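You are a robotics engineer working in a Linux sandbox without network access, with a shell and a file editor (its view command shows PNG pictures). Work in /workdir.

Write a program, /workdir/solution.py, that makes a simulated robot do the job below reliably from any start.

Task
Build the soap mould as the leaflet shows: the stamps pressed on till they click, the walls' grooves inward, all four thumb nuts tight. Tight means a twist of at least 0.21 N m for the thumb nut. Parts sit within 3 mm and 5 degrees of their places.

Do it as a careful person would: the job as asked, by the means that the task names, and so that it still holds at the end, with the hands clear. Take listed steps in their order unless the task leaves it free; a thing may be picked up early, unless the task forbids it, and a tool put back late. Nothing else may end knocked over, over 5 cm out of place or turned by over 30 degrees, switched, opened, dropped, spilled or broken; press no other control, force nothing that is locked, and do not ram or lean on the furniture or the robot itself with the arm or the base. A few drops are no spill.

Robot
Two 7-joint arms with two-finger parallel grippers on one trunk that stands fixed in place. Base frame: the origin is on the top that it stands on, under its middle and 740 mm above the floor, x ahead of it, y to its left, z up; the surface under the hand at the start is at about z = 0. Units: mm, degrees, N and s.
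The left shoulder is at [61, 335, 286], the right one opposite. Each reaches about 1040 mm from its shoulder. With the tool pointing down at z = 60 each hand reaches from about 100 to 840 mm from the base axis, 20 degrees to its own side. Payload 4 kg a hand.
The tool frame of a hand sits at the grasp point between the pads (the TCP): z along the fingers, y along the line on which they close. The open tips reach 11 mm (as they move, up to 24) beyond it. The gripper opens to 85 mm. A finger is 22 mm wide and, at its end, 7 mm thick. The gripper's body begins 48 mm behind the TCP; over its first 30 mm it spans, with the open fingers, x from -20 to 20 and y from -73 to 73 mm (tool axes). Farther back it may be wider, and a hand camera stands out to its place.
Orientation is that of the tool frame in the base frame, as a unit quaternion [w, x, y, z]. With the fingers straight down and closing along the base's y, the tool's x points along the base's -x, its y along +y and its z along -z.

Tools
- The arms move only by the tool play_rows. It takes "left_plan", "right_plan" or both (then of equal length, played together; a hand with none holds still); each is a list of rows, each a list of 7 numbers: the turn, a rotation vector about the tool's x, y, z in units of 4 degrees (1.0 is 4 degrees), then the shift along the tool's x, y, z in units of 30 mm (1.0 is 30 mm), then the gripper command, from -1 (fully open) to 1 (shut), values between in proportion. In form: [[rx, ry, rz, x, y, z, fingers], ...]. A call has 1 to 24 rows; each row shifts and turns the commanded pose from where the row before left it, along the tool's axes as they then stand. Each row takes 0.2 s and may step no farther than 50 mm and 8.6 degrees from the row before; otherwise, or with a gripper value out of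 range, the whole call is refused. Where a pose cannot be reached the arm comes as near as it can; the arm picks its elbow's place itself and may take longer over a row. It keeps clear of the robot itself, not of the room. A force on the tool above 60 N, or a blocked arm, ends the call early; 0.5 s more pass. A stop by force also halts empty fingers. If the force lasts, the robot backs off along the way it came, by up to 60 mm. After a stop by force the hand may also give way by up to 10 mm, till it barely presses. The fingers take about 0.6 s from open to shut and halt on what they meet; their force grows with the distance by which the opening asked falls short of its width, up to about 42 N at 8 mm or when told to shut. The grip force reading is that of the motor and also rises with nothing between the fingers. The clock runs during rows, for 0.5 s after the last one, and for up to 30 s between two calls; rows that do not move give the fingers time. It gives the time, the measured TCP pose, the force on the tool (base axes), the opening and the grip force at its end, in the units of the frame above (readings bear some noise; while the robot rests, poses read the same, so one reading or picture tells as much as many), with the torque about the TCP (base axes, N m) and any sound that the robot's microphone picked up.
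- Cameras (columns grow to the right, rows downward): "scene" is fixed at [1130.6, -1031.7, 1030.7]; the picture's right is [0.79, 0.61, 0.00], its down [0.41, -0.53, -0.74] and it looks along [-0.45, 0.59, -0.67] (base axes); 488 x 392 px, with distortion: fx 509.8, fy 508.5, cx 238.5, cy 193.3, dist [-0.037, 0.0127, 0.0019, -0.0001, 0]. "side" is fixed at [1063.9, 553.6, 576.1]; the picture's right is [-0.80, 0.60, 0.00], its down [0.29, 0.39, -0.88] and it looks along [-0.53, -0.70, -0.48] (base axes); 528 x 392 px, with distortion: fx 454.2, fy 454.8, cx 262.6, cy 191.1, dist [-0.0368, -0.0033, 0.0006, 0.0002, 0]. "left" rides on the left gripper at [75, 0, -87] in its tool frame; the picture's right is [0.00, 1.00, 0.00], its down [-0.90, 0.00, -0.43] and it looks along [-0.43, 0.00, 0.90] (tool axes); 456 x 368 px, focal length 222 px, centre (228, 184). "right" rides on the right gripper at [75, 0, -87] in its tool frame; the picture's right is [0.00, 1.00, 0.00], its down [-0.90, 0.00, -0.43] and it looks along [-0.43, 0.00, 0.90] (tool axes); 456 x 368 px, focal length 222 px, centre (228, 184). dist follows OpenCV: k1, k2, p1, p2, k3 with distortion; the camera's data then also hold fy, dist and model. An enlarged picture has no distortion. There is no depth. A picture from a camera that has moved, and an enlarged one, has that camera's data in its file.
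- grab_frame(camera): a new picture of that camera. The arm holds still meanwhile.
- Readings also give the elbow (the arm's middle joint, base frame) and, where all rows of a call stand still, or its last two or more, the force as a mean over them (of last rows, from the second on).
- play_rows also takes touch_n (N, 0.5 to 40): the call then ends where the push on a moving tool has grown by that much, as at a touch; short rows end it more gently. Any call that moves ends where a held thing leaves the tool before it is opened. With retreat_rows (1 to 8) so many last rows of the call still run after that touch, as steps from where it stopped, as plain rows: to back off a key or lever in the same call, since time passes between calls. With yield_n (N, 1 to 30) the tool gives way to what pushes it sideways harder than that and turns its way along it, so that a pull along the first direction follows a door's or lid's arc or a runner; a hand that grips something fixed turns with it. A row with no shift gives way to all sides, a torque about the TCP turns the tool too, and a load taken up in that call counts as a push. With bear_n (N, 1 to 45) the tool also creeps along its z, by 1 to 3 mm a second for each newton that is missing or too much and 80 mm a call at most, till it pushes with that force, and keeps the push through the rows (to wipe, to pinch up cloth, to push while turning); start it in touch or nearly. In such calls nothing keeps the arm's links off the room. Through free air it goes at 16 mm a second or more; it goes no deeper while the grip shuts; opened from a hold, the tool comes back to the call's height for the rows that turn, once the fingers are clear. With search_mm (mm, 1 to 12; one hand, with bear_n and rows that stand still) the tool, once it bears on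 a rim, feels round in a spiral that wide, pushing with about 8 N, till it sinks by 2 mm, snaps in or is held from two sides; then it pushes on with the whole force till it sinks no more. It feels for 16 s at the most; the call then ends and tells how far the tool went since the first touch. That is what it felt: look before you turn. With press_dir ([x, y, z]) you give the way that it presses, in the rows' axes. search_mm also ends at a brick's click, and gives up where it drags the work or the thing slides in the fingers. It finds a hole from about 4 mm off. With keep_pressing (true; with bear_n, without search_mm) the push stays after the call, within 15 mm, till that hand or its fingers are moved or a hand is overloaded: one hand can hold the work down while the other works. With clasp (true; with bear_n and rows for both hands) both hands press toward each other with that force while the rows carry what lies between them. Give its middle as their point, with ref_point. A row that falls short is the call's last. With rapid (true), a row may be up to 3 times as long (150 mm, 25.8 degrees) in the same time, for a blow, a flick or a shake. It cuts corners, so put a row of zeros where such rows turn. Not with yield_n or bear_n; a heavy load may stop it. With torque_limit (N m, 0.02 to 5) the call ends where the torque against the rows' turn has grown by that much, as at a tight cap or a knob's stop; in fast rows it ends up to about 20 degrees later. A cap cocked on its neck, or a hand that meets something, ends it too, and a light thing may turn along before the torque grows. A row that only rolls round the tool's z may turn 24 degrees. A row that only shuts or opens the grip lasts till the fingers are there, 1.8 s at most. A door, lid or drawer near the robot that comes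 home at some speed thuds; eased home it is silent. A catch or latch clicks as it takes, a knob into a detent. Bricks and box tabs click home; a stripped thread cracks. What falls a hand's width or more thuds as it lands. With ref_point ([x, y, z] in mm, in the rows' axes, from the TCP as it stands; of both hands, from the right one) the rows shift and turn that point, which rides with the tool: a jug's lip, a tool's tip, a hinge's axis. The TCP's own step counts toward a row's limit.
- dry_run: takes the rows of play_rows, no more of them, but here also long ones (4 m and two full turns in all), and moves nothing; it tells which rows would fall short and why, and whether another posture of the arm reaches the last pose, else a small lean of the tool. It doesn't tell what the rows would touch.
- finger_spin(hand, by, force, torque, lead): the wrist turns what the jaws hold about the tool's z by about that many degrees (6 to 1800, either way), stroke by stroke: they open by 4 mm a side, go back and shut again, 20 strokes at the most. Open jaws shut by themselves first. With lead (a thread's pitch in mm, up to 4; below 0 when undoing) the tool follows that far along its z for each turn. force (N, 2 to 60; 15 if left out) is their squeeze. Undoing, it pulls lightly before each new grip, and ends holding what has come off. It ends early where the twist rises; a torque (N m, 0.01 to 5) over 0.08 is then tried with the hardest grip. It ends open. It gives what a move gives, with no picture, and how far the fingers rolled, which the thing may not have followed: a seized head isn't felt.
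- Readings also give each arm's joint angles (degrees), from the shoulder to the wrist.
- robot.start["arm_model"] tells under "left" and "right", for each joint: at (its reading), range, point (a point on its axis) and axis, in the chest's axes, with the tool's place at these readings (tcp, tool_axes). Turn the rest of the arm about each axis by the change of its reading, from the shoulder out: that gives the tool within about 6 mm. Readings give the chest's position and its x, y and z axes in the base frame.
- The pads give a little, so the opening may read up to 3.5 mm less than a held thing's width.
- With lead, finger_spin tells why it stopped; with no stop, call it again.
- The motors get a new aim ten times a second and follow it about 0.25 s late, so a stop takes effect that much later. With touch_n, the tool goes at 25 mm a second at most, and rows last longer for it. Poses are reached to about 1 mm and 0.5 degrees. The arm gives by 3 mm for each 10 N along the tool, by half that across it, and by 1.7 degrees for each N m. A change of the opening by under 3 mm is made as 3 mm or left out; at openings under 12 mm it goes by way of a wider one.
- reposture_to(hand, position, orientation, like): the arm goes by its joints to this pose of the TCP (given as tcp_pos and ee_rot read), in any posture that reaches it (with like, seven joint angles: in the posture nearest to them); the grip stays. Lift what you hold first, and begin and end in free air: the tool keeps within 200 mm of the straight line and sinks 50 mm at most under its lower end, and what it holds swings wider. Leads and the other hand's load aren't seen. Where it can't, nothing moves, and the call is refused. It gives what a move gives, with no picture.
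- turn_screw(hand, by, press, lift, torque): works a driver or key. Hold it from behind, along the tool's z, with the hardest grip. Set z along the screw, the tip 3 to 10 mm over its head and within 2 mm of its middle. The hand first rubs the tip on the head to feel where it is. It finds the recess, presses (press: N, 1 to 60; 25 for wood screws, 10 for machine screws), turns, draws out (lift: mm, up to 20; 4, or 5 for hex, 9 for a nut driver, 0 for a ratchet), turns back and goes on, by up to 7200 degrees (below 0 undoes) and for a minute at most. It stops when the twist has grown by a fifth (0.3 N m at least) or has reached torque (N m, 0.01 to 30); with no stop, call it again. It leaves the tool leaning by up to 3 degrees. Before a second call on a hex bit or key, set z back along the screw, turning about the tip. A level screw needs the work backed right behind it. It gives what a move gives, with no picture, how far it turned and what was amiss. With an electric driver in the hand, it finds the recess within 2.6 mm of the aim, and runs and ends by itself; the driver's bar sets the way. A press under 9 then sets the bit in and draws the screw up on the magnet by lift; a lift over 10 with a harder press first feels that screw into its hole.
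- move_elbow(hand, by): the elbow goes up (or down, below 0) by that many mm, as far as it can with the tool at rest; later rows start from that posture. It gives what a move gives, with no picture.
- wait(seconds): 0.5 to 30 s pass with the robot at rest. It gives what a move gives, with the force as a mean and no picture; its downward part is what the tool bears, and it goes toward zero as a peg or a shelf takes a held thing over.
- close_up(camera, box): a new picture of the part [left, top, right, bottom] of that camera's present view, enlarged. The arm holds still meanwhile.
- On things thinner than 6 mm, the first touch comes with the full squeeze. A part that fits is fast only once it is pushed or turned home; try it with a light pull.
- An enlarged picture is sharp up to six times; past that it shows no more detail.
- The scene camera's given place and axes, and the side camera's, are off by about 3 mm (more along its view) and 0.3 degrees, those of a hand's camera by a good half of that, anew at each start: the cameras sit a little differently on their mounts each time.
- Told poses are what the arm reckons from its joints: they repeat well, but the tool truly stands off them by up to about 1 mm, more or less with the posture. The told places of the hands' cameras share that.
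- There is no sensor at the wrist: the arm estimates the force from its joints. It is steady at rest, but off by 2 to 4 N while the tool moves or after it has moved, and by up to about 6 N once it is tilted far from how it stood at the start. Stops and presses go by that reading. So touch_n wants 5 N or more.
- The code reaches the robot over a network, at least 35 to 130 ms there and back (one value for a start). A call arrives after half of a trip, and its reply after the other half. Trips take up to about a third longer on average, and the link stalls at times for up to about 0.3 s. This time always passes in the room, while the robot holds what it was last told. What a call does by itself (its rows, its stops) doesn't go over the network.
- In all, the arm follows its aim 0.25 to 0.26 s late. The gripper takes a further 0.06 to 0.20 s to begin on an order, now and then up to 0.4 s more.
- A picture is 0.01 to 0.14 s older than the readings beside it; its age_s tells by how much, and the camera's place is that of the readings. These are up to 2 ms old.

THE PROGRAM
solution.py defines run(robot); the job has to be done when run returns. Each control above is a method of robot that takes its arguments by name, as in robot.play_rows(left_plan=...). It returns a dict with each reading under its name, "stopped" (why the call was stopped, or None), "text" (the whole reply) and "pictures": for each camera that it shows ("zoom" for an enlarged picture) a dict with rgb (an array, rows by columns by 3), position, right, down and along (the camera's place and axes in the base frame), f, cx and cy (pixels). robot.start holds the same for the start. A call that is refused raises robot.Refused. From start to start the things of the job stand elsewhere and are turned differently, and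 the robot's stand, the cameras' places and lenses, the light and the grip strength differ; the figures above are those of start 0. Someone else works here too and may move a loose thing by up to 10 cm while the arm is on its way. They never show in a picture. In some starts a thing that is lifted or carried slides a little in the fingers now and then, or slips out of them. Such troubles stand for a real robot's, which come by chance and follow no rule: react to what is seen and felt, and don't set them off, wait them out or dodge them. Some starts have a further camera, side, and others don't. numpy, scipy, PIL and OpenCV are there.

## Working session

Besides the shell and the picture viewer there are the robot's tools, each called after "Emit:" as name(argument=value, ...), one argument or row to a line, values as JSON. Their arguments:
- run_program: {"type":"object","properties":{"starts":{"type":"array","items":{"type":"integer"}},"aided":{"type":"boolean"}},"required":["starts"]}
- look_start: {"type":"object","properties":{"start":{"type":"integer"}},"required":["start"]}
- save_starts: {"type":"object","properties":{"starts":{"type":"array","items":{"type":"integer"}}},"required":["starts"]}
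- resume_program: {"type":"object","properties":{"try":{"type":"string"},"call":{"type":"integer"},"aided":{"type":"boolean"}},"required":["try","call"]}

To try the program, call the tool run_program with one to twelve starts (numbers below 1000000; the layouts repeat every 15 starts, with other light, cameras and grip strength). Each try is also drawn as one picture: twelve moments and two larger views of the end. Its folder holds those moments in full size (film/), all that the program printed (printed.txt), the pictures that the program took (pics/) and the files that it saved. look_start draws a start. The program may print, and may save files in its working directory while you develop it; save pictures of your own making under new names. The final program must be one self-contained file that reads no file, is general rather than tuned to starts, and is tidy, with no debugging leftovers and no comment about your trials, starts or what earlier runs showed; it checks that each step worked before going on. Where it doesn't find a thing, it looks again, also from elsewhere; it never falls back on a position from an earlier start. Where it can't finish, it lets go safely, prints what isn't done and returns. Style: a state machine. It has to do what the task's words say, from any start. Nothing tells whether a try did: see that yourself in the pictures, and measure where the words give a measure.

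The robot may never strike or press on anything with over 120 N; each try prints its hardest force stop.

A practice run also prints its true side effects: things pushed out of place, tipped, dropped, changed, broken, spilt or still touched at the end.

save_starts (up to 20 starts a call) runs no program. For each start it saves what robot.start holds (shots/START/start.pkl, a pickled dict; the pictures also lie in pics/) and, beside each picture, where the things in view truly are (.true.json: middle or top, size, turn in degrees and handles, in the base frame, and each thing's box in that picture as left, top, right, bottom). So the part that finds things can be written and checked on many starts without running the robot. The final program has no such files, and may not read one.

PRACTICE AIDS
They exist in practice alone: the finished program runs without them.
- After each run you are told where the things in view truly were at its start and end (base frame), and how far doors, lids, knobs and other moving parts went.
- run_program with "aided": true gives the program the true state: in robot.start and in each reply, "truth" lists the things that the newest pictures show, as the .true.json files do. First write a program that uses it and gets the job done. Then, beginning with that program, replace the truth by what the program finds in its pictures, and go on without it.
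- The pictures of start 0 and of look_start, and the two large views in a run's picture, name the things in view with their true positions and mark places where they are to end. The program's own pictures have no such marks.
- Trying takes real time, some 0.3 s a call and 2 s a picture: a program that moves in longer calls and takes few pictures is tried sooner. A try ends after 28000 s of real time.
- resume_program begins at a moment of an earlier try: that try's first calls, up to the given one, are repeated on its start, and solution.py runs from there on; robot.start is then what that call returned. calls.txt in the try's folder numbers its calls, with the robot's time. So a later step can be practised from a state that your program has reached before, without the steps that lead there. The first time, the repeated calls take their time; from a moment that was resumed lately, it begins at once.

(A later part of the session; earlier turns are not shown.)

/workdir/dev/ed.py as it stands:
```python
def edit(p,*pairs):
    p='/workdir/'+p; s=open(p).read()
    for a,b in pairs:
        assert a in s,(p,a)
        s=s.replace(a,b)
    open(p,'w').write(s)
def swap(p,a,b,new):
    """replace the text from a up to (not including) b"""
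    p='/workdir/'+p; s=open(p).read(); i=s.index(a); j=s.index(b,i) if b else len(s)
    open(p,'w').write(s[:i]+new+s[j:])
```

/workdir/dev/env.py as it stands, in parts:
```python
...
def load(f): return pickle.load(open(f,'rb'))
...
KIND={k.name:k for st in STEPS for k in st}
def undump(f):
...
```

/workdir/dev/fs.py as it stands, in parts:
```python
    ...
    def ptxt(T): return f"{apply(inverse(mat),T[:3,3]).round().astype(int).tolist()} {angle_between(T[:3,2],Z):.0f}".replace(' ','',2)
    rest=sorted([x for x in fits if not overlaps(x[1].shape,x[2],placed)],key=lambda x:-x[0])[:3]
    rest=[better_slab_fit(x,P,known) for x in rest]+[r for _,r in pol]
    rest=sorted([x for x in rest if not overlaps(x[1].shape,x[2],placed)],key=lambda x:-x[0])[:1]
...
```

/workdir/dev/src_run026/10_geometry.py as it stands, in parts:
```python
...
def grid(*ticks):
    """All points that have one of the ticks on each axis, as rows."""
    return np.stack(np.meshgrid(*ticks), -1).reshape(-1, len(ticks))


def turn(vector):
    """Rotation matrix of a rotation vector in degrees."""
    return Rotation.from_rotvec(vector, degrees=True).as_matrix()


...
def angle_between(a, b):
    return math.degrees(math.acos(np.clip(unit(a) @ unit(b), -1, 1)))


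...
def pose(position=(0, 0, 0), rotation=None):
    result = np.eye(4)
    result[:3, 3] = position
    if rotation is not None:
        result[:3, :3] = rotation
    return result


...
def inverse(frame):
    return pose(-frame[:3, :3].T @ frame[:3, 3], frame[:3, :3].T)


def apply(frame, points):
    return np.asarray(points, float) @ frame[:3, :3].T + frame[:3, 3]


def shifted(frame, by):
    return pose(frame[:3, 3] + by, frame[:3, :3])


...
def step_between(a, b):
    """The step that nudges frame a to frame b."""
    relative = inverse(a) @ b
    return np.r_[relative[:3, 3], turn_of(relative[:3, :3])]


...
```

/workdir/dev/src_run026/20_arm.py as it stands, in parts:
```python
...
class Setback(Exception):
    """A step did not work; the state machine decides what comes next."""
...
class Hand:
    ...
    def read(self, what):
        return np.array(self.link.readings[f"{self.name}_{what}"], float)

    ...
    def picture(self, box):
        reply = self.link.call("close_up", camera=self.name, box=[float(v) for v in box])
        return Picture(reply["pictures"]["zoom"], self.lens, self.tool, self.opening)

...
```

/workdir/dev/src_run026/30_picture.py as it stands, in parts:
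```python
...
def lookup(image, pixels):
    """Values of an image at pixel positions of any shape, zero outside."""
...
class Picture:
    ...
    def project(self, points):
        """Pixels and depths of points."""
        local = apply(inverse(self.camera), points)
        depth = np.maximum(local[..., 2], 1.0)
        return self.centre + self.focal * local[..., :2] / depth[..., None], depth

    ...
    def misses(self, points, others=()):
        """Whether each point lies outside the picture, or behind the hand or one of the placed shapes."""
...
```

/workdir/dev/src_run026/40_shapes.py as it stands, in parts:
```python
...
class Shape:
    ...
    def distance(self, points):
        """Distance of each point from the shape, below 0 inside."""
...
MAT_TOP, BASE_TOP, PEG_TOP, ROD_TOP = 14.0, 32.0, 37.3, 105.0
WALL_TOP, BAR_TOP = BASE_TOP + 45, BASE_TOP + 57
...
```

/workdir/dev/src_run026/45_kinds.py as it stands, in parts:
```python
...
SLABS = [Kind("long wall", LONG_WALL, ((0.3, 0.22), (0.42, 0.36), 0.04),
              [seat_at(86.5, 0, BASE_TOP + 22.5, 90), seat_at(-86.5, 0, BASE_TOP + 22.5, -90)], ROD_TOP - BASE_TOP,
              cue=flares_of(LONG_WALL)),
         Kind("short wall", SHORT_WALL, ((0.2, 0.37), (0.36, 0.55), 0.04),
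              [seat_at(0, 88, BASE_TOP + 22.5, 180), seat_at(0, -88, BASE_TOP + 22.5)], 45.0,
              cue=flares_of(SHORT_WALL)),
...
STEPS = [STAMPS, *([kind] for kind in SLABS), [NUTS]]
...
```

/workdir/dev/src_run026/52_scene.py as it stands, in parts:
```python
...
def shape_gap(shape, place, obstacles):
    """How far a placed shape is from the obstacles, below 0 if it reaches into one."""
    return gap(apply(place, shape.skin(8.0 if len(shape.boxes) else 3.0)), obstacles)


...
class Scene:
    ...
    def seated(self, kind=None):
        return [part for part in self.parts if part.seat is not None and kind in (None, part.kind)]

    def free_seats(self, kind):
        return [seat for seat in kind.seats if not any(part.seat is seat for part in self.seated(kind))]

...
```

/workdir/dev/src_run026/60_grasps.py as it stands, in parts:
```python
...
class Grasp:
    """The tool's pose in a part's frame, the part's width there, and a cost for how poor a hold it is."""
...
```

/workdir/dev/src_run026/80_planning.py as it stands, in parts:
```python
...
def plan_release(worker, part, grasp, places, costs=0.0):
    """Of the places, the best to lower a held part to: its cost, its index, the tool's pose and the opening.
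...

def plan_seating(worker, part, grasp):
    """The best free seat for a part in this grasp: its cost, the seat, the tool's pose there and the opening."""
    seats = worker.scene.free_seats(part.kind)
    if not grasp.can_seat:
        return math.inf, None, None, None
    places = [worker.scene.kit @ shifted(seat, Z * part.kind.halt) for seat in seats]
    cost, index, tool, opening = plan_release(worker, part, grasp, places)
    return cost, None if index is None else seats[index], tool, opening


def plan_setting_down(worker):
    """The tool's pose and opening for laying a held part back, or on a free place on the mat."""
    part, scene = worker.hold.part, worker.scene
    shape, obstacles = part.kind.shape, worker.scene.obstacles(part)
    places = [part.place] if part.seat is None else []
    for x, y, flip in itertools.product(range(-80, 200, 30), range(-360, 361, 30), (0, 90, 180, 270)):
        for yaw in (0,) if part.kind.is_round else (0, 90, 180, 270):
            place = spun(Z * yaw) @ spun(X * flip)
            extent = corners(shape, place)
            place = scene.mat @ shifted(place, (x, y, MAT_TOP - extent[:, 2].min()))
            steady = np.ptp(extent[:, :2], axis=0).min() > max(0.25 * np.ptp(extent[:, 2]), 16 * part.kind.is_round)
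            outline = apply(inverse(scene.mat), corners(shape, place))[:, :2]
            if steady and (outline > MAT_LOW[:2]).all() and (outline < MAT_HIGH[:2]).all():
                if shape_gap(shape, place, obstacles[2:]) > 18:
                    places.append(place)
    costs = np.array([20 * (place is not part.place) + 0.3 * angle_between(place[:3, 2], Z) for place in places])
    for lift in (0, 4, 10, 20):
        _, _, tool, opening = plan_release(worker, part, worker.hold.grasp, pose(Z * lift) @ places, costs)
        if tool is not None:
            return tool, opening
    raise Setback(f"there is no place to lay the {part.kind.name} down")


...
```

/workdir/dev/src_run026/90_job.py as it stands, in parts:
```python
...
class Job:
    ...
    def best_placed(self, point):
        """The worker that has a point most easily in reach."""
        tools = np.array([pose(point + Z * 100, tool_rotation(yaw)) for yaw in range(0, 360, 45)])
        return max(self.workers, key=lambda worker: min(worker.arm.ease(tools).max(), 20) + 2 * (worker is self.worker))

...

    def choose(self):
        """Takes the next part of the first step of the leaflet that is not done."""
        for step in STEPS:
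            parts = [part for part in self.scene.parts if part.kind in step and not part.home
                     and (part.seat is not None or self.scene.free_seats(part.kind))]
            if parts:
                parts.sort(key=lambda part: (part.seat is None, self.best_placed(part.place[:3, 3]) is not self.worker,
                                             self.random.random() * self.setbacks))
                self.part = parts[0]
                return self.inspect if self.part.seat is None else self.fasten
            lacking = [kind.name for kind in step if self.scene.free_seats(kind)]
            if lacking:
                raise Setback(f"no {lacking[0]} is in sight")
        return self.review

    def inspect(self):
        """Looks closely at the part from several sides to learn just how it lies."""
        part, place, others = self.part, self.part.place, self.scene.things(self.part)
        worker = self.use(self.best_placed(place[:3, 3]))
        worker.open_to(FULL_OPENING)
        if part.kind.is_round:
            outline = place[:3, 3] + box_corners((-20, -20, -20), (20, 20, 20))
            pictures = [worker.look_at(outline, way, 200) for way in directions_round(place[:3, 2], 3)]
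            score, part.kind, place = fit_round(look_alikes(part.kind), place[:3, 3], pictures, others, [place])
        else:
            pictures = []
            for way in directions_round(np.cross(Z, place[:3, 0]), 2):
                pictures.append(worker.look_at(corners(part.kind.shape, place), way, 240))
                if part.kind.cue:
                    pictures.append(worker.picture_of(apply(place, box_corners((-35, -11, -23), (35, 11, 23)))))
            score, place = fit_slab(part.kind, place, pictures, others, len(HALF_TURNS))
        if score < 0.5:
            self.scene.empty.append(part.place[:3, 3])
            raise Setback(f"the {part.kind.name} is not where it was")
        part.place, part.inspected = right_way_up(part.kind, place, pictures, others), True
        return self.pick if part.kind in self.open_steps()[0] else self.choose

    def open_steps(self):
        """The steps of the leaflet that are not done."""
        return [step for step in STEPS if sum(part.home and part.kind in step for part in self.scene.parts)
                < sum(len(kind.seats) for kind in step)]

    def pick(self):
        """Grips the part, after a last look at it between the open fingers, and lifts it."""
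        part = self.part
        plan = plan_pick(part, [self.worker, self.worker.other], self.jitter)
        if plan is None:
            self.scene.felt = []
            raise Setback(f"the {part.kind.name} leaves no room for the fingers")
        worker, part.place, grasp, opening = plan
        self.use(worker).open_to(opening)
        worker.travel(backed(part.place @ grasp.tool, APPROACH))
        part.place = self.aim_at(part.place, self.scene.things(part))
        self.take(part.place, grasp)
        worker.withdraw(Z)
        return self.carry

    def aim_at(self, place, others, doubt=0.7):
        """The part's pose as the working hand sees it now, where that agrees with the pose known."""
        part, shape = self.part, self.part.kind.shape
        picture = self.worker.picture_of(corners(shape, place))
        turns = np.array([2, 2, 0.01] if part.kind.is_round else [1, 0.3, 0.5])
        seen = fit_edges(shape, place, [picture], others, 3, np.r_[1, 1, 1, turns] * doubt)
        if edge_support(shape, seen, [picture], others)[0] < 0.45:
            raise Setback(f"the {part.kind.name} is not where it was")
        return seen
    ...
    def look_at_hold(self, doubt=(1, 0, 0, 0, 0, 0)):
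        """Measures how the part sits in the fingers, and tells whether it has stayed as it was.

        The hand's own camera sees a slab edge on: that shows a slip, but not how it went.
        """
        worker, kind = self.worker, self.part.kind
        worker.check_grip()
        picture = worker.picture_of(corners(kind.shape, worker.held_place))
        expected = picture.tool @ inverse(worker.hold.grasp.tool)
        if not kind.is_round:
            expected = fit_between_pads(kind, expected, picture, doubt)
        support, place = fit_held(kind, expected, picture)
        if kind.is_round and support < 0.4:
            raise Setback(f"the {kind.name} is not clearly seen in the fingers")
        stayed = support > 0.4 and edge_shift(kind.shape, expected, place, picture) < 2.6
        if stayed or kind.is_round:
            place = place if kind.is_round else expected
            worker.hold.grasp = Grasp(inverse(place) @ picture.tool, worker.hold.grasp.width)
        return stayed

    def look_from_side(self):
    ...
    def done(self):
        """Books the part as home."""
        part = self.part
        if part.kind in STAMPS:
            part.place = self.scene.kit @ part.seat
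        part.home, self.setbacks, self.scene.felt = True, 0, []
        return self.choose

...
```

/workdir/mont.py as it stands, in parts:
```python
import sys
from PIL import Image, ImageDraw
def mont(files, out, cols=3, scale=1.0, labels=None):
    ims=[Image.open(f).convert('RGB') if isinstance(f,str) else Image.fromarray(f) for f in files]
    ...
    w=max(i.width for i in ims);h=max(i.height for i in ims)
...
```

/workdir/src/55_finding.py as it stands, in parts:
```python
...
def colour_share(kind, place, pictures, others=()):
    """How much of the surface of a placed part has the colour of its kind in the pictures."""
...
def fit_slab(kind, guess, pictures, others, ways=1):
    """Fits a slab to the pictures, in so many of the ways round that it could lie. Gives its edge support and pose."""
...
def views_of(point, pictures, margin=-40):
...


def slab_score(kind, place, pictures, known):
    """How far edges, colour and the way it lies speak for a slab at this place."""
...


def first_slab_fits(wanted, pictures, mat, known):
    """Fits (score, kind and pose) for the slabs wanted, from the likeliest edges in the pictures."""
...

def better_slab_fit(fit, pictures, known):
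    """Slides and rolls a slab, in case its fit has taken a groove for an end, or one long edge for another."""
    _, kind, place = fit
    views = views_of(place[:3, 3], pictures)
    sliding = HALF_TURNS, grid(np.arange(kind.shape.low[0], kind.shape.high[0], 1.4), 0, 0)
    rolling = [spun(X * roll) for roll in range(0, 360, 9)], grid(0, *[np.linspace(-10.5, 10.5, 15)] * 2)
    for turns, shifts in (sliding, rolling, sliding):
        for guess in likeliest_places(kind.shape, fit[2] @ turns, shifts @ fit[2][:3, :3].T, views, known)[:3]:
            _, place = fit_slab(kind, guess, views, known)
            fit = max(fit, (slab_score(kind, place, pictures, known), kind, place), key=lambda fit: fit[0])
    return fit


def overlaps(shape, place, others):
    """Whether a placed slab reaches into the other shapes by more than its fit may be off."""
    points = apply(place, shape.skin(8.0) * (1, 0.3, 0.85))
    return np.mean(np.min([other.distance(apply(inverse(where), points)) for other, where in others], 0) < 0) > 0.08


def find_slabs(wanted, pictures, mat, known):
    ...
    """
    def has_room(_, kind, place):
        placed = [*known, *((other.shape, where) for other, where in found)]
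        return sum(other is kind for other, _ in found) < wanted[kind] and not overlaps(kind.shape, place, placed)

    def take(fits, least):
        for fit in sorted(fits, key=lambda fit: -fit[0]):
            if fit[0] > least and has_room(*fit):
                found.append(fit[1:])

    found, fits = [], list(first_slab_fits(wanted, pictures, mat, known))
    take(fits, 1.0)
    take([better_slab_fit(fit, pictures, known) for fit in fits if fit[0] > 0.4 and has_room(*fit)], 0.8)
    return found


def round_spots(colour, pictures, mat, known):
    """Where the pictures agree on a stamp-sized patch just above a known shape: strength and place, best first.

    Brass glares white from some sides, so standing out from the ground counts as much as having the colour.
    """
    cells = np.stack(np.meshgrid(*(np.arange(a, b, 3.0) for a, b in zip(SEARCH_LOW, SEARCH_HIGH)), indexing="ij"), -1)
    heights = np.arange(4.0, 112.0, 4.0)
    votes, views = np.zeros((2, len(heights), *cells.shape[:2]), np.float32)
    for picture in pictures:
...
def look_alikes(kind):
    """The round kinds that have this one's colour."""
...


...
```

```bash
cd /workdir && sed -n '/def tint/,/def contrast/p;/def chroma/,/^$/p' src/30_picture.py; cat > /tmp/w2.py <<'EOF'
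exec(open('/workdir/dev/env.py').read())
import collections
D=collections.defaultdict(list)
for f in sorted(glob.glob('/workdir/runs/02[46]_start*/p*_insp.pkl')):
    raw=load(f)
    if 'kind' not in raw or raw['result'][0]<0.7: continue
    d=undump(f); k=d['kind']; T=d['result'][1]; oth=[tuple(x) for x in d['others']]
    skin=k.shape.skin(9.0)*(0.97,0.8,0.9); C=[]
    for p in d['pictures']:
        seen=apply(T,skin[~p.misses(apply(T,skin),oth)])
        if len(seen): C.append(lookup(p.chroma,p.project(seen)[0])-p.lens.grey)
    C=np.concatenate(C); D[k.name].append((round(float(colour_share(k,T,d['pictures'],oth)),2),f[14:30],round(angle_between(T[:3,2],Z)),np.percentile(C,[20,50,80],axis=0).T.round(2).tolist()))
for k in D:
    L=sorted(D[k]); print(k,KIND[k].colour,len(L),'median',L[len(L)//2][0])
    for x in L[:4]+[L[len(L)//2]]: print('   ',*x)
EOF
timeout 550 python3 -u /tmp/w2.py
```

```text
    def chroma(self):
        """The logarithms of red over green and of green over blue."""
        logs = np.log(cv2.GaussianBlur(self.rgb.astype(np.float32), (0, 0), 0.7) + 4)
        return logs[..., :2] - logs[..., 1:]

    def tint(self, colour, pixels):
        """How well (0 to 1) the pixels match a colour, given as a range of chroma and a tolerance."""
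        low, high, tolerance = colour
        chroma = lookup(self.chroma, pixels) - self.lens.grey
        off = np.maximum(np.maximum(low - chroma, chroma - high), 0)
        return np.exp(-0.5 * (off ** 2).sum(-1) / tolerance ** 2) * self.holds(pixels)

    def contrast(self, radius):
long wall ((0.3, 0.22), (0.42, 0.36), 0.04) 58 median 0.58
    0.45 024_start68/p099 0 [[0.32, 0.39, 0.46], [0.29, 0.44, 0.61]]
    0.47 026_start93/p096 11 [[0.28, 0.39, 0.44], [0.21, 0.36, 0.48]]
    0.47 026_start94/p087 0 [[0.35, 0.4, 0.47], [0.3, 0.39, 0.49]]
    0.48 024_start61/p077 89 [[0.25, 0.37, 0.41], [0.22, 0.36, 0.44]]
    0.58 026_start90/p106 0 [[0.3, 0.37, 0.41], [0.24, 0.34, 0.44]]
short wall ((0.2, 0.37), (0.36, 0.55), 0.04) 49 median 0.9
    0.52 026_start87/p109 0 [[0.22, 0.29, 0.44], [0.45, 0.5, 0.68]]
    0.52 026_start87/p119 0 [[0.22, 0.29, 0.44], [0.45, 0.49, 0.67]]
    0.57 024_start72/p101 0 [[0.25, 0.29, 0.44], [0.46, 0.5, 0.68]]
    0.65 026_start94/p117 1 [[0.3, 0.36, 0.41], [0.49, 0.54, 0.61]]
    0.9 024_start60/p105 0 [[0.24, 0.29, 0.32], [0.44, 0.47, 0.5]]
long divider ((-0.06, -0.05), (0.12, 0.2), 0.04) 24 median 0.9
    0.76 026_start92/p161 1 [[-0.0, 0.02, 0.16], [0.06, 0.13, 0.25]]
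    0.82 026_start92/p153 3 [[0.01, 0.02, 0.16], [0.06, 0.08, 0.23]]
    0.83 026_start88/p157 0 [[0.02, 0.03, 0.16], [0.07, 0.09, 0.22]]
    0.84 024_start72/p111 0 [[0.0, 0.02, 0.14], [0.06, 0.08, 0.23]]
    0.9 026_start93/p147 0 [[0.01, 0.02, 0.14], [0.07, 0.09, 0.2]]
cross divider ((-0.65, -0.04), (-0.3, 0.07), 0.05) 48 median 0.97
    0.85 024_start72/p129 0 [[-0.61, -0.54, -0.49], [-0.01, -0.0, 0.11]]
    0.88 026_start90/p170 3 [[-0.62, -0.55, -0.47], [-0.01, -0.0, 0.08]]
    0.91 024_start60/p146 0 [[-0.6, -0.53, -0.47], [-0.0, 0.01, 0.1]]
    0.92 024_start65/p131 0 [[-0.61, -0.54, -0.46], [0.0, 0.01, 0.09]]
    0.97 024_start66/p128 0 [[-0.53, -0.48, -0.45], [0.02, 0.04, 0.07]]
clamp bar ((-0.27, 0.15), (-0.12, 0.32), 0.04) 46 median 0.98
    0.94 024_start60/p176 0 [[-0.21, -0.17, -0.12], [0.18, 0.22, 0.26]]
    0.94 024_start72/p159 0 [[-0.21, -0.17, -0.13], [0.16, 0.21, 0.25]]
    0.94 026_start89/p169 179 [[-0.21, -0.16, -0.11], [0.18, 0.21, 0.26]]
    0.94 026_start92/p223 1 [[-0.22, -0.17, -0.13], [0.16, 0.22, 0.26]]
    0.98 024_start61/p161 179 [[-0.21, -0.18, -0.12], [0.17, 0.22, 0.25]]
```

```bash
cd /workdir && cat > /tmp/w3.py <<'EOF'
exec(open('/workdir/dev/env.py').read())
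def chro(pts,P,oth):
    C=[lookup(p.chroma,p.project(pts[~p.misses(pts,oth)])[0])-p.lens.grey for p in P if (~p.misses(pts,oth)).any()]
    return np.percentile(np.concatenate(C),[15,50,85],axis=0).T.round(2).tolist()
d=undump('/workdir/runs/026_start86/p195_survey.pkl'); known=[tuple(x) for x in d['known']]; P=d['pictures']; k=SLABS[0]
c=np.array([396,-47,51.]); V=views_of(c,P)
s,T=max((fit_slab(k,pose(c,turn(Z*-76)@turn(X*r)),V,known) for r in range(0,180,15)),key=lambda f:f[0])
print('wall',chro(apply(T,k.shape.skin(9.)*(.97,.8,.9)),V,known))
for f in sorted(glob.glob('/workdir/runs/026_start*/p00?_survey.pkl')):
    d=undump(f); known=[tuple(x) for x in d['known']]; P=d['pictures']; mat=d['mat']
    print(f[18:25],'base',chro(apply(mat,grid(np.arange(-70,70,10.),np.arange(-100,100,10.),BASE_TOP)),P,()),'table',chro(apply(mat,grid(np.arange(-140,-125,5.),np.arange(-450,450,10.),0)),P,()))
EOF
timeout 550 python3 -u /tmp/w3.py
```

```text
wall [[0.39, 0.42, 0.46], [0.36, 0.44, 0.52]]
start77 base [[0.19, 0.22, 0.25], [0.35, 0.39, 0.44]] table [[0.2, 0.23, 0.25], [0.34, 0.36, 0.39]]
start86 base [[0.15, 0.21, 0.25], [0.33, 0.37, 0.42]] table [[0.21, 0.24, 0.26], [0.34, 0.38, 0.4]]
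start87 base [[0.1, 0.18, 0.23], [0.3, 0.35, 0.41]] table [[0.2, 0.23, 0.25], [0.35, 0.38, 0.4]]
start88 base [[0.13, 0.19, 0.25], [0.31, 0.37, 0.44]] table [[0.15, 0.2, 0.23], [0.3, 0.35, 0.39]]
start89 base [[0.12, 0.17, 0.23], [0.29, 0.34, 0.41]] table [[0.2, 0.23, 0.25], [0.33, 0.36, 0.39]]
start90 base [[0.21, 0.23, 0.26], [0.34, 0.41, 0.45]] table [[0.23, 0.25, 0.28], [0.34, 0.38, 0.4]]
start91 base [[0.09, 0.15, 0.21], [0.28, 0.31, 0.38]] table [[0.17, 0.22, 0.24], [0.33, 0.36, 0.39]]
start92 base [[0.16, 0.21, 0.25], [0.34, 0.39, 0.44]] table [[0.19, 0.23, 0.24], [0.32, 0.36, 0.39]]
start93 base [[0.03, 0.13, 0.21], [0.28, 0.34, 0.4]] table [[0.18, 0.23, 0.27], [0.33, 0.37, 0.4]]
start94 base [[0.22, 0.24, 0.27], [0.38, 0.42, 0.46]] table [[0.23, 0.25, 0.27], [0.37, 0.39, 0.4]]
start95 base [[0.18, 0.22, 0.26], [0.33, 0.39, 0.45]] table [[0.22, 0.24, 0.25], [0.35, 0.38, 0.41]]
start96 base [[0.06, 0.16, 0.24], [0.3, 0.35, 0.42]] table [[0.12, 0.22, 0.25], [0.19, 0.36, 0.38]]
```

```bash
cd /workdir && python3 - <<'EOF'
exec(open('dev/ed.py').read())
edit('src/45_kinds.py',("((0.3, 0.22), (0.42, 0.36), 0.04)","((0.33, 0.22), (0.47, 0.46), 0.04)"))
edit('src/55_finding.py',('''    def has_room(_, kind, place):
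        placed = [*known, *((other.shape, where) for other, where in found)]
        return sum(other is kind for other, _ in found) < wanted[kind] and not overlaps(kind.shape, place, placed)

    def take(fits, least):
        for fit in sorted(fits, key=lambda fit: -fit[0]):
            if fit[0] > least and has_room(*fit):
                found.append(fit[1:])

    found, fits = [], list(first_slab_fits(wanted, pictures, mat, known))
    take(fits, 1.0)
    take([better_slab_fit(fit, pictures, known) for fit in fits if fit[0] > 0.4 and has_room(*fit)], 0.8)
''','''    def eligible(fits, least, most_shared):
        for score, kind, place in sorted(fits, key=lambda fit: -fit[0]):
            placed = [*known, *((other.shape, where) for other, where in found)]
            if (score > least and sum(other is kind for other, _ in found) < wanted[kind]
                    and overlap(kind.shape, place, placed) < most_shared):
                yield kind, place

    found, fits = [], list(first_slab_fits(wanted, pictures, mat, known))
    for find in eligible(fits, 1.0, 0.08):
        found.append(find)
    fits = [better_slab_fit(kind, place, pictures, known) for kind, place in eligible(fits, 0.4, 0.4)]
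    for find in eligible(fits, 0.85, 0.08):
        found.append(find)
'''),('''def overlaps(shape, place, others):
    """Whether a placed slab reaches into the other shapes by more than its fit may be off."""''','''def overlap(shape, place, others):
    """The share of a placed slab's core that lies within the other shapes."""'''),(", 0) < 0) > 0.08",", 0) < 0)"),
('''def better_slab_fit(fit, pictures, known):''','''def better_slab_fit(kind, place, pictures, known):'''),
('''    _, kind, place = fit
    views = views_of(place[:3, 3], pictures)
''','''    views, fit = views_of(place[:3, 3], pictures), (slab_score(kind, place, pictures, known), kind, place)
'''))
edit('dev/fs.py',("not overlaps(x[1].shape,x[2],placed)","overlap(x[1].shape,x[2],placed)<0.08"),("better_slab_fit(x,P,known)","better_slab_fit(*x[1:],P,known)"))
EOF
timeout 200 python3 -u /tmp/w2.py | head -6
export OMP_NUM_THREADS=1 OPENBLAS_NUM_THREADS=1
(timeout 400 python3 -u dev/fs.py runs/026_start86/p{104,119,159,195}_survey.pkl > /tmp/o1 2>&1 &
timeout 400 python3 -u dev/fs.py runs/026_start86/p{231,243,279}_survey.pkl $(ls runs/026_start87/*survey.pkl | sed -n 2p) > /tmp/o2 2>&1; wait); cat /tmp/o1 /tmp/o2
```

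```text
long wall ((0.33, 0.22), (0.47, 0.46), 0.04) 58 median 0.78
    0.54 024_start68/p099 0 [[0.32, 0.39, 0.46], [0.29, 0.44, 0.61]]
    0.56 024_start65/p087 0 [[0.28, 0.38, 0.44], [0.21, 0.34, 0.53]]
    0.57 024_start60/p069 0 [[0.27, 0.38, 0.44], [0.2, 0.34, 0.51]]
    0.59 024_start71/p097 0 [[0.28, 0.38, 0.44], [0.21, 0.34, 0.51]]
    0.78 026_start90/p106 0 [[0.3, 0.37, 0.41], [0.24, 0.34, 0.44]]
026_start86/p104 9/9 t21/37 lw 0.95 [-62,-20,51] 116 | false ['ld 0.88 [1,151,32] 84']
026_start86/p119 9/9 t16/46 lw 0.99 [-64,-21,51] 112; lw 0.99 [-63,-19,71] 92 | false ['lw 0.92 [43,-9,57] 92']
026_start86/p159 9/9 t17/17  | false ['cd 0.70 [-10,225,103] 2']
026_start86/p195 9/9 t18/18  | false ['ld 0.86 [16,-148,31] 89']
026_start86/p231 9/9 t19/19  | false ['cd 0.83 [-6,244,77] 16']
026_start86/p243 9/9 t18/27 lw 0.99 [-66,-15,50] 113 | false ['lw 0.93 [-65,-13,69] 82']
026_start86/p279 9/9 t20/33  | false ['ld 0.78 [0,-203,28] 102']
026_start87/p115 6/6 t15/15  | false ['ld 0.75 [-2,240,37] 149']Traceback (most recent call last):
  File "/tmp/w2.py", line 15, in <module>
    for x in L[:4]+[L[len(L)//2]]: print('   ',*x)
                                   ~~~~~^^^^^^^^^^
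BrokenPipeError: [Errno 32] Broken pipe
```

```bash
cd /workdir && sed -n '/def misses/,/^$/p' src/30_picture.py; sed -n '/def hides/,/^$/p;/def blocks/,/^$/p' src/40_shapes.py; cat src/70_worker.py
```

```text
    def misses(self, points, others=()):
        """Whether each point lies outside the picture, or behind the hand or one of the placed shapes."""
        missed = ~self.holds(self.project(points)[0], 4)
        jaws = jaws_shape(round(self.opening)), self.tool, self.jaw_margin
        for shape, place, grow in [jaws, *((*other, -0.5) for other in others)]:
            back = inverse(place)
            missed[~missed] = shape.hides(apply(back, points[~missed]), apply(back, self.eye), grow)
        return missed

    def hides(self, points, eye, grow=0.0):
        """Whether the shape, grown a little, lies between each point and the eye."""
        way = eye - points
        way = np.where(np.abs(way) < 1e-6, 1e-6, way)[:, None]
        start = points[:, None]
        hidden = np.zeros(len(points), bool)
        if len(self.boxes):
            a, b = (self.boxes[:, 0] - grow - start) / way, (self.boxes[:, 1] + grow - start) / way
            enter, leave = np.minimum(a, b).max(-1), np.maximum(a, b).min(-1)
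            hidden |= ((leave > np.maximum(enter, 0)) & (enter < 1)).any(1)
        if len(self.drums):
            offset = start[..., :2] - self.drums[:, :2]
            speed = (way[..., :2] ** 2).sum(-1)
            nearest = -(offset * way[..., :2]).sum(-1) / speed
            half = nearest ** 2 - ((offset ** 2).sum(-1) - (self.drums[:, 2] + grow) ** 2) / speed
            root = np.sqrt(np.maximum(half, 0))
            a = (self.drums[:, 3] - grow - start[..., 2]) / way[..., 2]
            b = (self.drums[:, 4] + grow - start[..., 2]) / way[..., 2]
            enter, leave = np.maximum(nearest - root, np.minimum(a, b)), np.minimum(nearest + root, np.maximum(a, b))
            hidden |= ((half > 0) & (leave > np.maximum(enter, 0)) & (enter < 1)).any(1)
        return hidden


# ---------------------------------------------------------------- moving among the things

FOREARM_RADIUS = 50.0
FINGER_ROW = 228.0
LOOSE_THINGS_TOP = MAT_TOP + 45
VIEW_TURNS = np.array([pose(rotation=tool_rotation(yaw, turn(Z * way) @ X * lean))
                       for yaw in range(0, 360, 15)
                       for lean, way in [(0, 0), *itertools.product((12, 24, 36), range(0, 360, 45))]])
VIEW_RAYS = unit(list(itertools.product((0.05, -0.17, -0.45), (0, -0.45, 0.45), (1,))))
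SETTLING_STEPS = np.outer((1.5, -1.2, 0.8, -0.5, 0.2, 0), (1, 1, 0.3, 0.2, 0.2, 0.4))


@dataclasses.dataclass
class Hold:
    """A part in a hand, with counts of how often its way was planned and its seat tried."""

    part: Part
    grasp: Grasp
    plans: int = 0
    tries: int = 0


class Worker(Hand):
    """A hand that knows the scene and the other hand, and keeps clear of both."""

    def __init__(self, link, name):
        super().__init__(link, name)
        self.scene = self.other = self.hold = None
        self.rest_pose = pose((330, self.arm.side * 620, 350), tool_rotation(self.arm.side * 130))

    def obstacles(self):
        """What this hand has to keep clear of, the other hand and its load included."""
        held = [worker.hold.part for worker in (self, self.other) if worker.hold]
        things = [*self.scene.obstacles(*held), (gripper_shape(round(self.other.opening)), self.other.tool)]
        if self.other.hold:
            things.append((self.other.hold.part.kind.shape, self.other.held_place))
        return things

    @property
    def held_place(self):
        return self.tool @ inverse(self.hold.grasp.tool)

    def arm_gap(self, tools, obstacles):
        """How near the forearm comes to the obstacles in any of the poses."""
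        _, elbows, wrists, _ = self.arm.solve(np.asarray(tools), SWIVELS[0])
        return gap(np.linspace(wrists, elbows, 6), obstacles, 2 * FOREARM_RADIUS) - FOREARM_RADIUS

    def room(self, tools, wary=False):
        """How near the arm, the hand and what it holds come to anything in any of the poses.

        If wary, it allows for loose things having been moved and for the held one hanging lower.
        """
        obstacles, points = self.obstacles(), apply_each(tools, gripper_shape(round(self.opening)).skin(12.0))
        if self.hold:
            shape = self.hold.part.kind.shape
            held = apply_each(tools @ inverse(self.hold.grasp.tool), shape.skin(10.0))
            points = np.concatenate([points, held, held - wary * Z * (5 + 0.3 * shape.high[0])], 1)
        height = points[..., 2].min() - wary * LOOSE_THINGS_TOP
        return min(gap(points, obstacles), self.arm_gap(tools, obstacles), height)

    def check_grip(self):
        if self.hold and self.opening < max(self.hold.grasp.width - 5, 1.5):
            name, self.hold = self.hold.part.kind.name, None
            raise Setback(f"the {name} left the fingers")

    def move(self, poses, **options):
        """Plays the poses and tells whether that went through without a stop."""
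        reply = self.play(poses, **options)
        self.check_grip()
        return not reply["stopped"]

    def route(self, goal, least=14):
        """The lowest clear way to the goal that is easy for the arm: up, across or round the shoulder, and down."""
        start, routes = self.tool, []
        tight = min(self.room([start]), self.room([goal]), 4.0) - 1
        easy = min(self.arm.slack([start, goal]), 8) - 3
        for height in [0, *np.arange(min(start[2, 3], goal[2, 3]) + 30, 520, 30)]:
            up, over = (shifted(end, Z * max(height - end[2, 3], 0)) for end in (start, goal))
            change = self.yaw_change(up, over)
            for across in (glide, self.arm.sweep):
                if (self.room([up, *across(up, over, change, 22)], wary=True) > least
                        and self.room(glide(start, up, 0, 22) + glide(over, goal, 0, 22)) > tight):
                    routes.append([*glide(start, up, 0), up, *across(up, over, change), over, *glide(over, goal, 0)])
                    if self.arm.slack(routes[-1]) > easy:
                        return routes[-1]
        if routes:
            return max(routes, key=self.arm.slack)
        if least > 4:
            return self.route(goal, least - 5)
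        raise NoWay(f"the {self.name} hand has no clear way")

    def travel(self, goal):
        """Goes to the goal by a clear way, and checks that it got there."""
        for attempt in range(3):
            if attempt == 2:
                self.reposture(goal)
            if not self.move(self.route(goal), rest=1):
                raise Setback(f"the {self.name} hand was stopped on its way")
            if max(self.miss(goal)) < 3:
                return
        raise Setback(f"the {self.name} hand fell short")

    def reposture(self, goal):
        """Brings the arm, high above the table, into the posture that suits the goal, or else into that of rest."""
        start, end = (shifted(end, Z * max(self.rest_pose[2, 3] - end[2, 3], 0)) for end in (self.tool, goal))
        self.move(glide(self.tool, start))
        for end in (end, self.rest_pose, start):
            joints, _, _, slack = self.arm.solve(end, SWIVELS[0])
            x, y, z, w = Rotation.from_matrix(end[:3, :3]).as_quat()
            if slack > 0:
                with contextlib.suppress(Setback):
                    self.link.call("reposture_to", hand=self.name, position=end[:3, 3].tolist(),
                                   orientation=[w, x, y, z], like=joints.tolist())
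                    return

    def feel_to(self, goal, force=8.0):
        """Goes slowly and straight to the goal, and tells whether it got there without a touch."""
        return self.move(glide(self.tool, goal, step=20), touch_n=force)

    def reach_in(self, goal):
        """Like feel_to, but a touch has to be felt twice at the same place to count."""
        while True:
            before = self.miss(goal)[0]
            if self.feel_to(goal) or self.miss(goal)[0] < 1.5:
                return True
            if before - self.miss(goal)[0] < 5:
                return False
            self.play(glide(self.tool, backed(self.tool, 3)))

    def settle(self, goal, span=15.0, tolerance=0.45):
        """Works the last error out of the sticking joints, for things that reach span mm from the TCP."""
        for _ in range(3):
            error = step_between(self.tool, goal)
            if np.linalg.norm(error[:3] * (1, 1, 0.4)) + span * np.radians(np.linalg.norm(error[3:])) < tolerance:
                break
            self.move([nudged(goal, step) for step in SETTLING_STEPS])

    def close_on(self, part, grasp):
        """Shuts the fingers, and checks by their opening that they hold the part."""
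        self.open_to(0)
        if not grasp.width - 3.5 < self.opening < grasp.width + 2:
            raise Setback(f"the fingers missed the {part.kind.name}")
        self.hold = Hold(part, grasp)

    def let_go(self, opening, way):
        """Opens, and draws the hand back along a way till it is in free air."""
        if self.hold:
            self.hold.part.place, self.hold = self.held_place, None
        self.open_to(opening)
        self.withdraw(way)

    def withdraw(self, way, least=30):
        """Goes slowly along a way till the hand and what it holds are in free air."""
        lengths = np.arange(least, 200, 15)
        length = next((length for length in lengths if self.room([shifted(self.tool, way * length)]) > 14), lengths[-1])
        goal = shifted(self.tool, way * length)
        if not (self.feel_to(goal, 15) or self.feel_to(goal, 25)):
            raise Setback(f"the {self.name} hand is caught")

    def park(self):
        if self.miss(self.rest_pose)[0] > 10:
            self.travel(self.rest_pose)

    def vantage(self, points, direction, distance, weight=1.0, rays=VIEW_RAYS):
        """A pose from which the camera sees the points from about that direction, and its cost."""
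        middle = points.mean(0)
        aims = self.lens.mount[:3, 3] + distance * rays
        tools = np.array([pose(middle) @ VIEW_TURNS @ pose(-aim) for aim in aims]).reshape(-1, 4, 4)
        eyes = unit(apply_each(tools, self.lens.mount[None, :3, 3])[:, 0] - middle)
        pixels = self.lens.pixels((points - tools[:, None, :3, 3]) @ tools[:, :3, :3])
        unseen = ((pixels < 8) | (pixels > (self.lens.size[0] - 8, FINGER_ROW))).any(-1).mean(1)
        rolls = self.arm.solve(tools, SWIVELS[0])[0][:, 6]
        costs = (weight * np.degrees(np.arccos(np.clip(eyes @ unit(direction), -1, 1))) + 40 * unseen
                 + 0.3 * lean_of(tools) + self.arm.strain(tools) + 0.04 * np.abs(rolls - self.read("joint angles")[6]))
        costs[tools[:, 0, 3] < self.arm.shoulder[0] + 20] = math.inf
        cost, best = cheapest(costs, lambda index: 0 if self.room([tools[index]], wary=True) > 18 else math.inf)
        return cost, None if best is None else tools[best]

    def go_to_vantage(self, *view):
        _, tool = self.vantage(*view)
        if tool is None:
            raise NoWay(f"the {self.name} hand finds no place to look from")
        self.travel(tool)

    def look_at(self, points, direction, distance):
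        self.go_to_vantage(points, direction, distance)
        return self.picture_of(points)
```

```bash
cd /workdir && for f in runs/02[46]_start*/log.txt; do grep -A2 "SLIP" $f | grep -E "SLIP|SIDE" | tr -s ' ' | awk -v f=${f:5:11} '/SLIP/{if(p)print f,p; p=$0} /SIDE/{print f,p,$0; p=""} END{if(p)print f,p}'; done | sed -E 's/ held d[0-9]+//; s/ d[0-9]+//; s/SLIP//' | cut -c1-120; cat src/60_grasps.py | sed -n 1,60p
```

```text
024_start60  0.61 17.6 [ 0.1 14.8 19.7] 
024_start60  0.61 3.3 [-2.4 -1.7 2.2] 
024_start60  0.62 3.2 [-2.3 -1.7 2.1]   SIDE 0.72 [-1.5 0.1 0.7 -0. 0.2 -0.1]
024_start60  0.62 18.1 [ 1. 13.8 19.5] 
024_start60  0.67 8.2 [-0.7 7. 8.7] 
024_start60  0.66 9.0 [-0.5 7.9 8.6]   SIDE 0.76 [-0. 0. 0.1 -0.1 -0. -0.1]
024_start66  0.87 3.1 [ 1. 3.9 -2. ] 
024_start66  0.87 3.0 [ 1. 3.9 -1.9]   SIDE 0.90 [-0.3 -0.1 5.5 -0.2 -0.9 0. ]
024_start68  0.60 2.8 [-0. 1.2 0.9] 
024_start68  0.65 3.8 [ 0.3 3.6 -0.1] 
024_start68  0.65 3.7 [ 0.3 3.6 -0.2]   SIDE 0.77 [ 0.6 0.8 5.1 -0.1 -0.2 0.1]
024_start68  0.79 3.7 [ 1. 5. -2.2] 
024_start68  0.68 3.5 [ 1.2 4.5 -3.2]   SIDE 0.79 [-0.9 0.2 12.5 0. -1.1 0.1]
024_start69  0.54 3.5 [-0.2 0.1 2.5]   SIDE 0.85 [-0.3 0.7 0.6 -0.1 -0. 0.1]
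024_start71  0.53 2.6 [0.1 1.9 0.5]   SIDE 0.86 [ 0.7 0.1 -0.5 -0.1 0.1 -0.1]
024_start72  0.74 21.8 [-2.1 10.5 9.7] 
024_start72  0.74 3.0 [-2.2 -1.4 2.2]   SIDE 0.78 [-1. 0.2 0.9 -0. 0.5 -0.1]
024_start72  0.74 19.2 [-0.6 7.9 8.5] 
024_start73  0.76 3.2 [ 2.5 -2. 0.2]   SIDE 0.90 [ 2.6 -0.6 -1.6 0.4 0. -0.1]
024_start73  0.81 14.7 [ 0.5 15.1 9.4] 
026_start86  0.79 10.2 [-0.3 11.3 -0.3]   SIDE 0.86 [-1.8 0.7 16.9 -0.1 -0.7 0. ]
026_start86  0.74 15.2 [-0.6 16.7 0.2]   SIDE 0.88 [-1.5 0.1 18.8 -0.2 -0.3 0.1]
026_start87  0.85 2.9 [0. 3.9 0.7] 
026_start91  0.82 10.7 [-1.3 14.1 -1.4]   SIDE 0.84 [-1.2 -0.2 15.6 -0.2 -0. -0. ]
026_start92  0.78 4.7 [ 1.5 5.4 -1.5] 
026_start92  0.77 4.8 [ 1.5 5.5 -1.5]   SIDE 0.79 [ 0.9 -0.1 8.3 0. -0.8 -0. ]
026_start94  0.59 3.9 [ 0.6 -0.3 2.1]   SIDE 0.82 [-1.5 0.1 1.5 -0.2 0. 0.2]
026_start95  0.78 3.0 [ 0.3 3. -0.1] 
026_start95  0.79 3.0 [ 0.3 3. -0.1]   SIDE 0.77 [-0.2 -0.1 1.8 -0.1 0. -0. ]
026_start95  0.74 3.3 [-0.6 5.1 -1.1] 
026_start95  0.75 3.2 [-0.6 5.1 -1.1]   SIDE 0.73 [-1.9 0.2 7.2 0. -0.4 -0.1]
026_start96  0.59 3.8 [0.1 0.6 2.3]   SIDE 0.84 [-0.8 -0.1 0.3 -0.2 -0.1 0. ]

# ---------------------------------------------------------------- grasps

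PAD_HALF_WIDTH = 11.0
STEEPEST_SEATING = 50.0
LEAST_ROOM = 0.8


@dataclasses.dataclass(frozen=True, eq=False)
class Grasp:
    """The tool's pose in a part's frame, the part's width there, and a cost for how poor a hold it is."""

    tool: np.ndarray
    width: float
    cost: float = 0.0

    @property
    def can_seat(self):
        """Whether the hand comes from far enough above the part to put it into the mould."""
        return angle_between(self.tool[:3, 2], -Z) < STEEPEST_SEATING

    def taken_at(self, tool):
        """This grasp as it comes out if the fingers shut a little off it: the pads centre and square the part."""
        return Grasp(nudged(self.tool, step_between(self.tool, tool) * (1, 0, 1, 0, 1, 0)), self.width)


def rim_grasp(shape, tilt, depth):
    """A pinch across a disc in which the pads reach just so far past its middle plane."""
    width, rotation = 2 * shape.high[0], turn(Y * tilt) @ DOWN
    corner = np.array([np.interp(tilt, [0, 15, 30, 45, 60, 90], [PAD_HALF_WIDTH, 6, 2.5, 0, -2.5, -6]), 0, -depth])
    return pose(corner - rotation @ (-PAD_HALF_WIDTH, 0, tip_reach(width)), rotation), width


def rim_grasps(shape):
    for tilt, (depth, cost), flip in itertools.product(range(0, 91, 15), ((7, 0), (4.3, 3), (2.8, 12)), HALF_TURNS[:2]):
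        tool, width = rim_grasp(shape, tilt, depth)
        yield flip @ tool, width, cost + 0.3 * min(tilt, 45)


def slab_grasps(shape):
    offsets = [offset for offset in range(-80, 81, 20) if abs(offset) < shape.high[0] - 15]
    for roll in (0, 90, 180, 270):
        across, height = shape.high[1:] if roll % 180 == 0 else shape.high[:0:-1]
        deepest = min(2 * height - 1.7, 19)
        depths = [deepest, *(depth for depth in (13, 7, 4, 3) if depth < deepest - 3)]
        for depth, offset, tilt in itertools.product(depths, offsets, (0, -15, 15, -30, 30)):
            rotation = turn(Y * tilt) @ DOWN
            tip = np.array([offset, 0, height - depth + PAD_HALF_WIDTH * abs(rotation[2, 0])])
            if depth > abs(tilt) / 4:
                yield (spun(X * roll) @ pose(tip - rotation[:, 2] * tip_reach(2 * across), rotation), 2 * across,
                       40 * (1 - depth / deepest) + 0.3 * abs(offset) + 0.8 * abs(tilt))


@functools.cache
def grasps_of(kind):
    options = rim_grasps(kind.shape) if kind.is_round else slab_grasps(kind.shape)
    ends_in_view = pose(X * (0 if kind.is_round else -4))
    return [Grasp(tool @ roll @ ends_in_view, width, cost) for tool, width, cost in options for roll in HALF_TURNS[::2]]
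```

```bash
cd /workdir && python3 - <<'EOF'
exec(open('dev/ed.py').read())
swap('src/55_finding.py','def overlap(','def round_spots(','''def clash(shape, place, solids, alike, pictures):
    """How strongly it speaks against a placed slab that it reaches into solids, or is seen in line with its like.

    Above 1, that is more than the error of a fit explains.
    """
    core = apply(place, shape.skin(8.0) * (1, 0.3, 0.85))
    within = np.min([other.distance(apply(inverse(where), core)) for other, where in solids], 0) < 0
    in_line = np.concatenate([[0], *(p.misses(2 * core - p.eye, alike)[~p.misses(core)] for p in pictures)])
    return max(within.mean() / 0.08, in_line.mean() / 0.55)


def find_slabs(wanted, pictures, mat, known):
    """Poses for the slabs wanted (a count for each kind), as a list of kind and pose.

    Clear fits are taken as they are. For what is lacking then, the others get a second chance.
    """
    def eligible(fits, least_score, most_clash):
        for score, kind, place in sorted(fits, key=lambda fit: -fit[0]):
            placed = [(other.shape, where) for other, where in found]
            alike = [(shape, where) for shape, where in placed if shape is kind.shape]
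            if (score > least_score and len(alike) < wanted[kind]
                    and clash(kind.shape, place, [*known, *placed], alike, pictures) < most_clash):
                yield kind, place

    found, fits = [], list(first_slab_fits(wanted, pictures, mat, known))
    for find in eligible(fits, 1.0, 1):
        found.append(find)
    fits = [better_slab_fit(kind, place, pictures, known) for kind, place in eligible(fits, 0.4, 5)]
    for find in eligible(fits, 0.85, 1):
        found.append(find)
    return found


''')
edit('dev/fs.py',("overlap(x[1].shape,x[2],placed)<0.08","clash(x[1].shape,x[2],placed,[(k.shape,T) for k,T in found if k is x[1]],P)<1"))
swap('src/80_planning.py','def plan_seating(','def plan_setting_down(','''def plan_seating(worker, part, grasp):
    """The best free seat for a part in this grasp: its cost, the seat, the tool's pose there and the opening.

    A seat over which a loose part lies comes last.
    """
    scene, kind = worker.scene, part.kind
    if not grasp.can_seat:
        return math.inf, None, None, None
    seats = scene.free_seats(kind)
    places = [scene.kit @ shifted(seat, Z * kind.halt) for seat in seats]
    loose = [(other.kind.shape, other.place) for other in scene.parts if other.seat is None and other is not part]
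    rooms = [[shape_gap(kind.shape, shifted(place, Z * rise), loose) for rise in (0, kind.entry)] for place in places]
    cost, index, tool, opening = plan_release(worker, part, grasp, places, 100 * (np.min(rooms, 1) < 1))
    return cost, None if index is None else seats[index], tool, opening


''')
swap('src/90_job.py','    def choose(self):','    def inspect(self):','''    def choose(self):
        """Takes the next part of the first step of the leaflet that is not done. What lies on the mould comes first.

        Where a part is lacking, those of its colour get a close look, since a survey can mistake one for the other.
        """
        scene = self.scene
        for step in self.open_steps()[:1]:
            lacking = [kind for kind in step if scene.free_seats(kind)]
            parts = [part for part in scene.seated() if part.kind in step and not part.home]
            loose = [part for part in scene.parts if part.seat is None]
            parts = (parts or [part for part in loose if part.kind in lacking]
                     or [part for part in loose if not part.inspected and part.kind in look_alikes(lacking[0])])
            if not parts:
                raise Setback(f"no {lacking[0].name} is in sight")
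            self.part = min(parts, key=lambda part: (-max(part.place[2, 3], BASE_TOP + 9),
                                                     self.best_placed(part.place[:3, 3]) is not self.worker,
                                                     self.random.random() * self.setbacks))
            return self.inspect if self.part.seat is None else self.fasten
        return self.review

''')
EOF
export OMP_NUM_THREADS=1 OPENBLAS_NUM_THREADS=1
ls runs/026_start*/p*_survey.pkl | wc -l; ls runs/024_start*/p*_survey.pkl | wc -l;  ls runs/02[23]_start*/p*_survey.pkl | wc -l
L=($(ls runs/026_start*/p*_survey.pkl runs/024_start*/p*_survey.pkl; for s in 022_start32 022_start39 022_start41 023_start49 023_start51 023_start54; do ls runs/$s/p*_survey.pkl | sed -n 2,4p; done))
A=(); B=(); for i in "${!L[@]}"; do if ((i%2)); then A+=(${L[$i]}); else B+=(${L[$i]}); fi; done
nohup python3 -u dev/fs.py "${A[@]}" > /tmp/o1 2>&1 &
nohup python3 -u dev/fs.py "${B[@]}" > /tmp/o2 2>&1 &
wait; echo done
```

```text
46
20
98
Still running in the background as job /tmp/bash_jobs.1000/5a6e3a2ec072 (pid 7347).
```

```bash
cd /workdir && python3 - <<'EOF'
exec(open('dev/ed.py').read())
swap('src/90_job.py','    def choose(self):','    def inspect(self):','''    def open_steps(self):
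        """The steps of the leaflet that are not done."""
        return [step for step in STEPS if sum(part.home and part.kind in step for part in self.scene.parts)
                < sum(len(kind.seats) for kind in step)]

    def candidates(self, step):
        """The parts to go on with in a step. Those of a lacking part's colour count, as a survey can mix them up."""
        lacking = [kind for kind in step if self.scene.free_seats(kind)]
        loose = self.scene.loose()
        parts = ([part for part in self.scene.seated() if part.kind in step and not part.home]
                 or [part for part in loose if part.kind in lacking]
                 or [part for part in loose if part.kind in look_alikes(lacking[0]) and not part.inspected])
        if not parts:
            raise Setback(f"no {lacking[0].name} is in sight")
        return parts

    def choose(self):
        """Takes the next part of the leaflet's first open step. One that lies on the mould is in the way, so first."""
        def rank(part):
            return (-np.clip(part.place[2, 3], BASE_TOP + 9, BAR_TOP),
                    self.best_placed(part.place[:3, 3]) is not self.worker, self.random.random() * self.setbacks)

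        if not self.open_steps():
            return self.review
        self.part = min(self.candidates(self.open_steps()[0]), key=rank)
        return self.inspect if self.part.seat is None else self.fasten

''')
edit('src/90_job.py',('''else self.choose

    def open_steps(self):
        """The steps of the leaflet that are not done."""
        return [step for step in STEPS if sum(part.home and part.kind in step for part in self.scene.parts)
                < sum(len(kind.seats) for kind in step)]
''','''else self.choose
'''),
('''        The hand's own camera sees a slab edge on: that shows a slip, but not how it went.
''','''        The hand's own camera sees a slab edge on: that shows a slip, but how it went only if it went straight down.
        A slab that has sunk to the finger tips is not carried any farther.
'''),
('''        if stayed or kind.is_round:
            place = place if kind.is_round else expected
            worker.hold.grasp = Grasp(inverse(place) @ picture.tool, worker.hold.grasp.width)
        return stayed
''','''        _, _, sinking, _, pitch, _ = step_between(inverse(place) @ picture.tool, inverse(expected) @ picture.tool)
        sunk = not kind.is_round and support > 0.6 and sinking > 10 and abs(pitch) < 4
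        if stayed or sunk or kind.is_round:
            place = place if sunk or kind.is_round else expected
            worker.hold.grasp = Grasp(inverse(place) @ picture.tool, worker.hold.grasp.width)
        if sunk:
            raise Setback(f"the {kind.name} is sliding out of the fingers")
        return stayed
'''))
edit('src/52_scene.py',('''    def free_seats(self, kind):''','''    def loose(self):
        return [part for part in self.parts if part.seat is None]

    def free_seats(self, kind):'''))
edit('src/80_planning.py',("for other in scene.parts if other.seat is None and other is not part]","for other in scene.loose() if other is not part]"))
EOF
awk 'length>120' src/*.py; cat /tmp/o1 /tmp/o2 | wc -l
```

```text
38
```

```bash
cd /workdir && cat /tmp/o1 /tmp/o2 | wc -l; sort /tmp/o1 /tmp/o2 | awk '{split($2,a,"/"); if (a[1]!=a[2] || $4!="|") print}' | cut -c1-200; echo; sort /tmp/o1 /tmp/o2 | grep -o "false \['.. [0-9.]*" | sed "s/false \['//" | sort -k2 -r | head -14 | tr '\n' ';'
```

```text
73
022_start41/p154 5/5 t8/31 cb 0.96 [3,363,30] 178 | false ['cb 0.61 [10,343,66] 92']
024_start61/p001 8/9 t20/47  | false ['ld 0.84 [11,-149,25] 106']
024_start68/p095 8/8 t18/37 lw 0.90 [89,-1,53] 1 | false ['sw 0.83 [-118,-227,30] 162']
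026_start86/p104 9/9 t23/39 lw 0.95 [-62,-20,51] 116 | false ['ld 0.88 [1,151,32] 84']
026_start86/p119 9/9 t17/49 lw 0.99 [-64,-21,51] 112; lw 0.92 [43,-9,57] 92 | false ['ld 0.79 [1,195,37] 91']
026_start86/p243 9/9 t18/28 lw 0.99 [-66,-15,50] 113 | false ['ld 0.74 [-5,192,43] 126']
026_start93/p103 8/8 t18/39 ld 1.00 [2,170,37] 1 | false ['ld 0.81 [11,-149,24] 105']

sw 1.04;sw 0.95;lw 0.94;ld 0.94;ld 0.92;ld 0.92;ld 0.91;sw 0.90;sw 0.90;ld 0.90;ld 0.90;ld 0.89;sw 0.88;ld 0.88;
```

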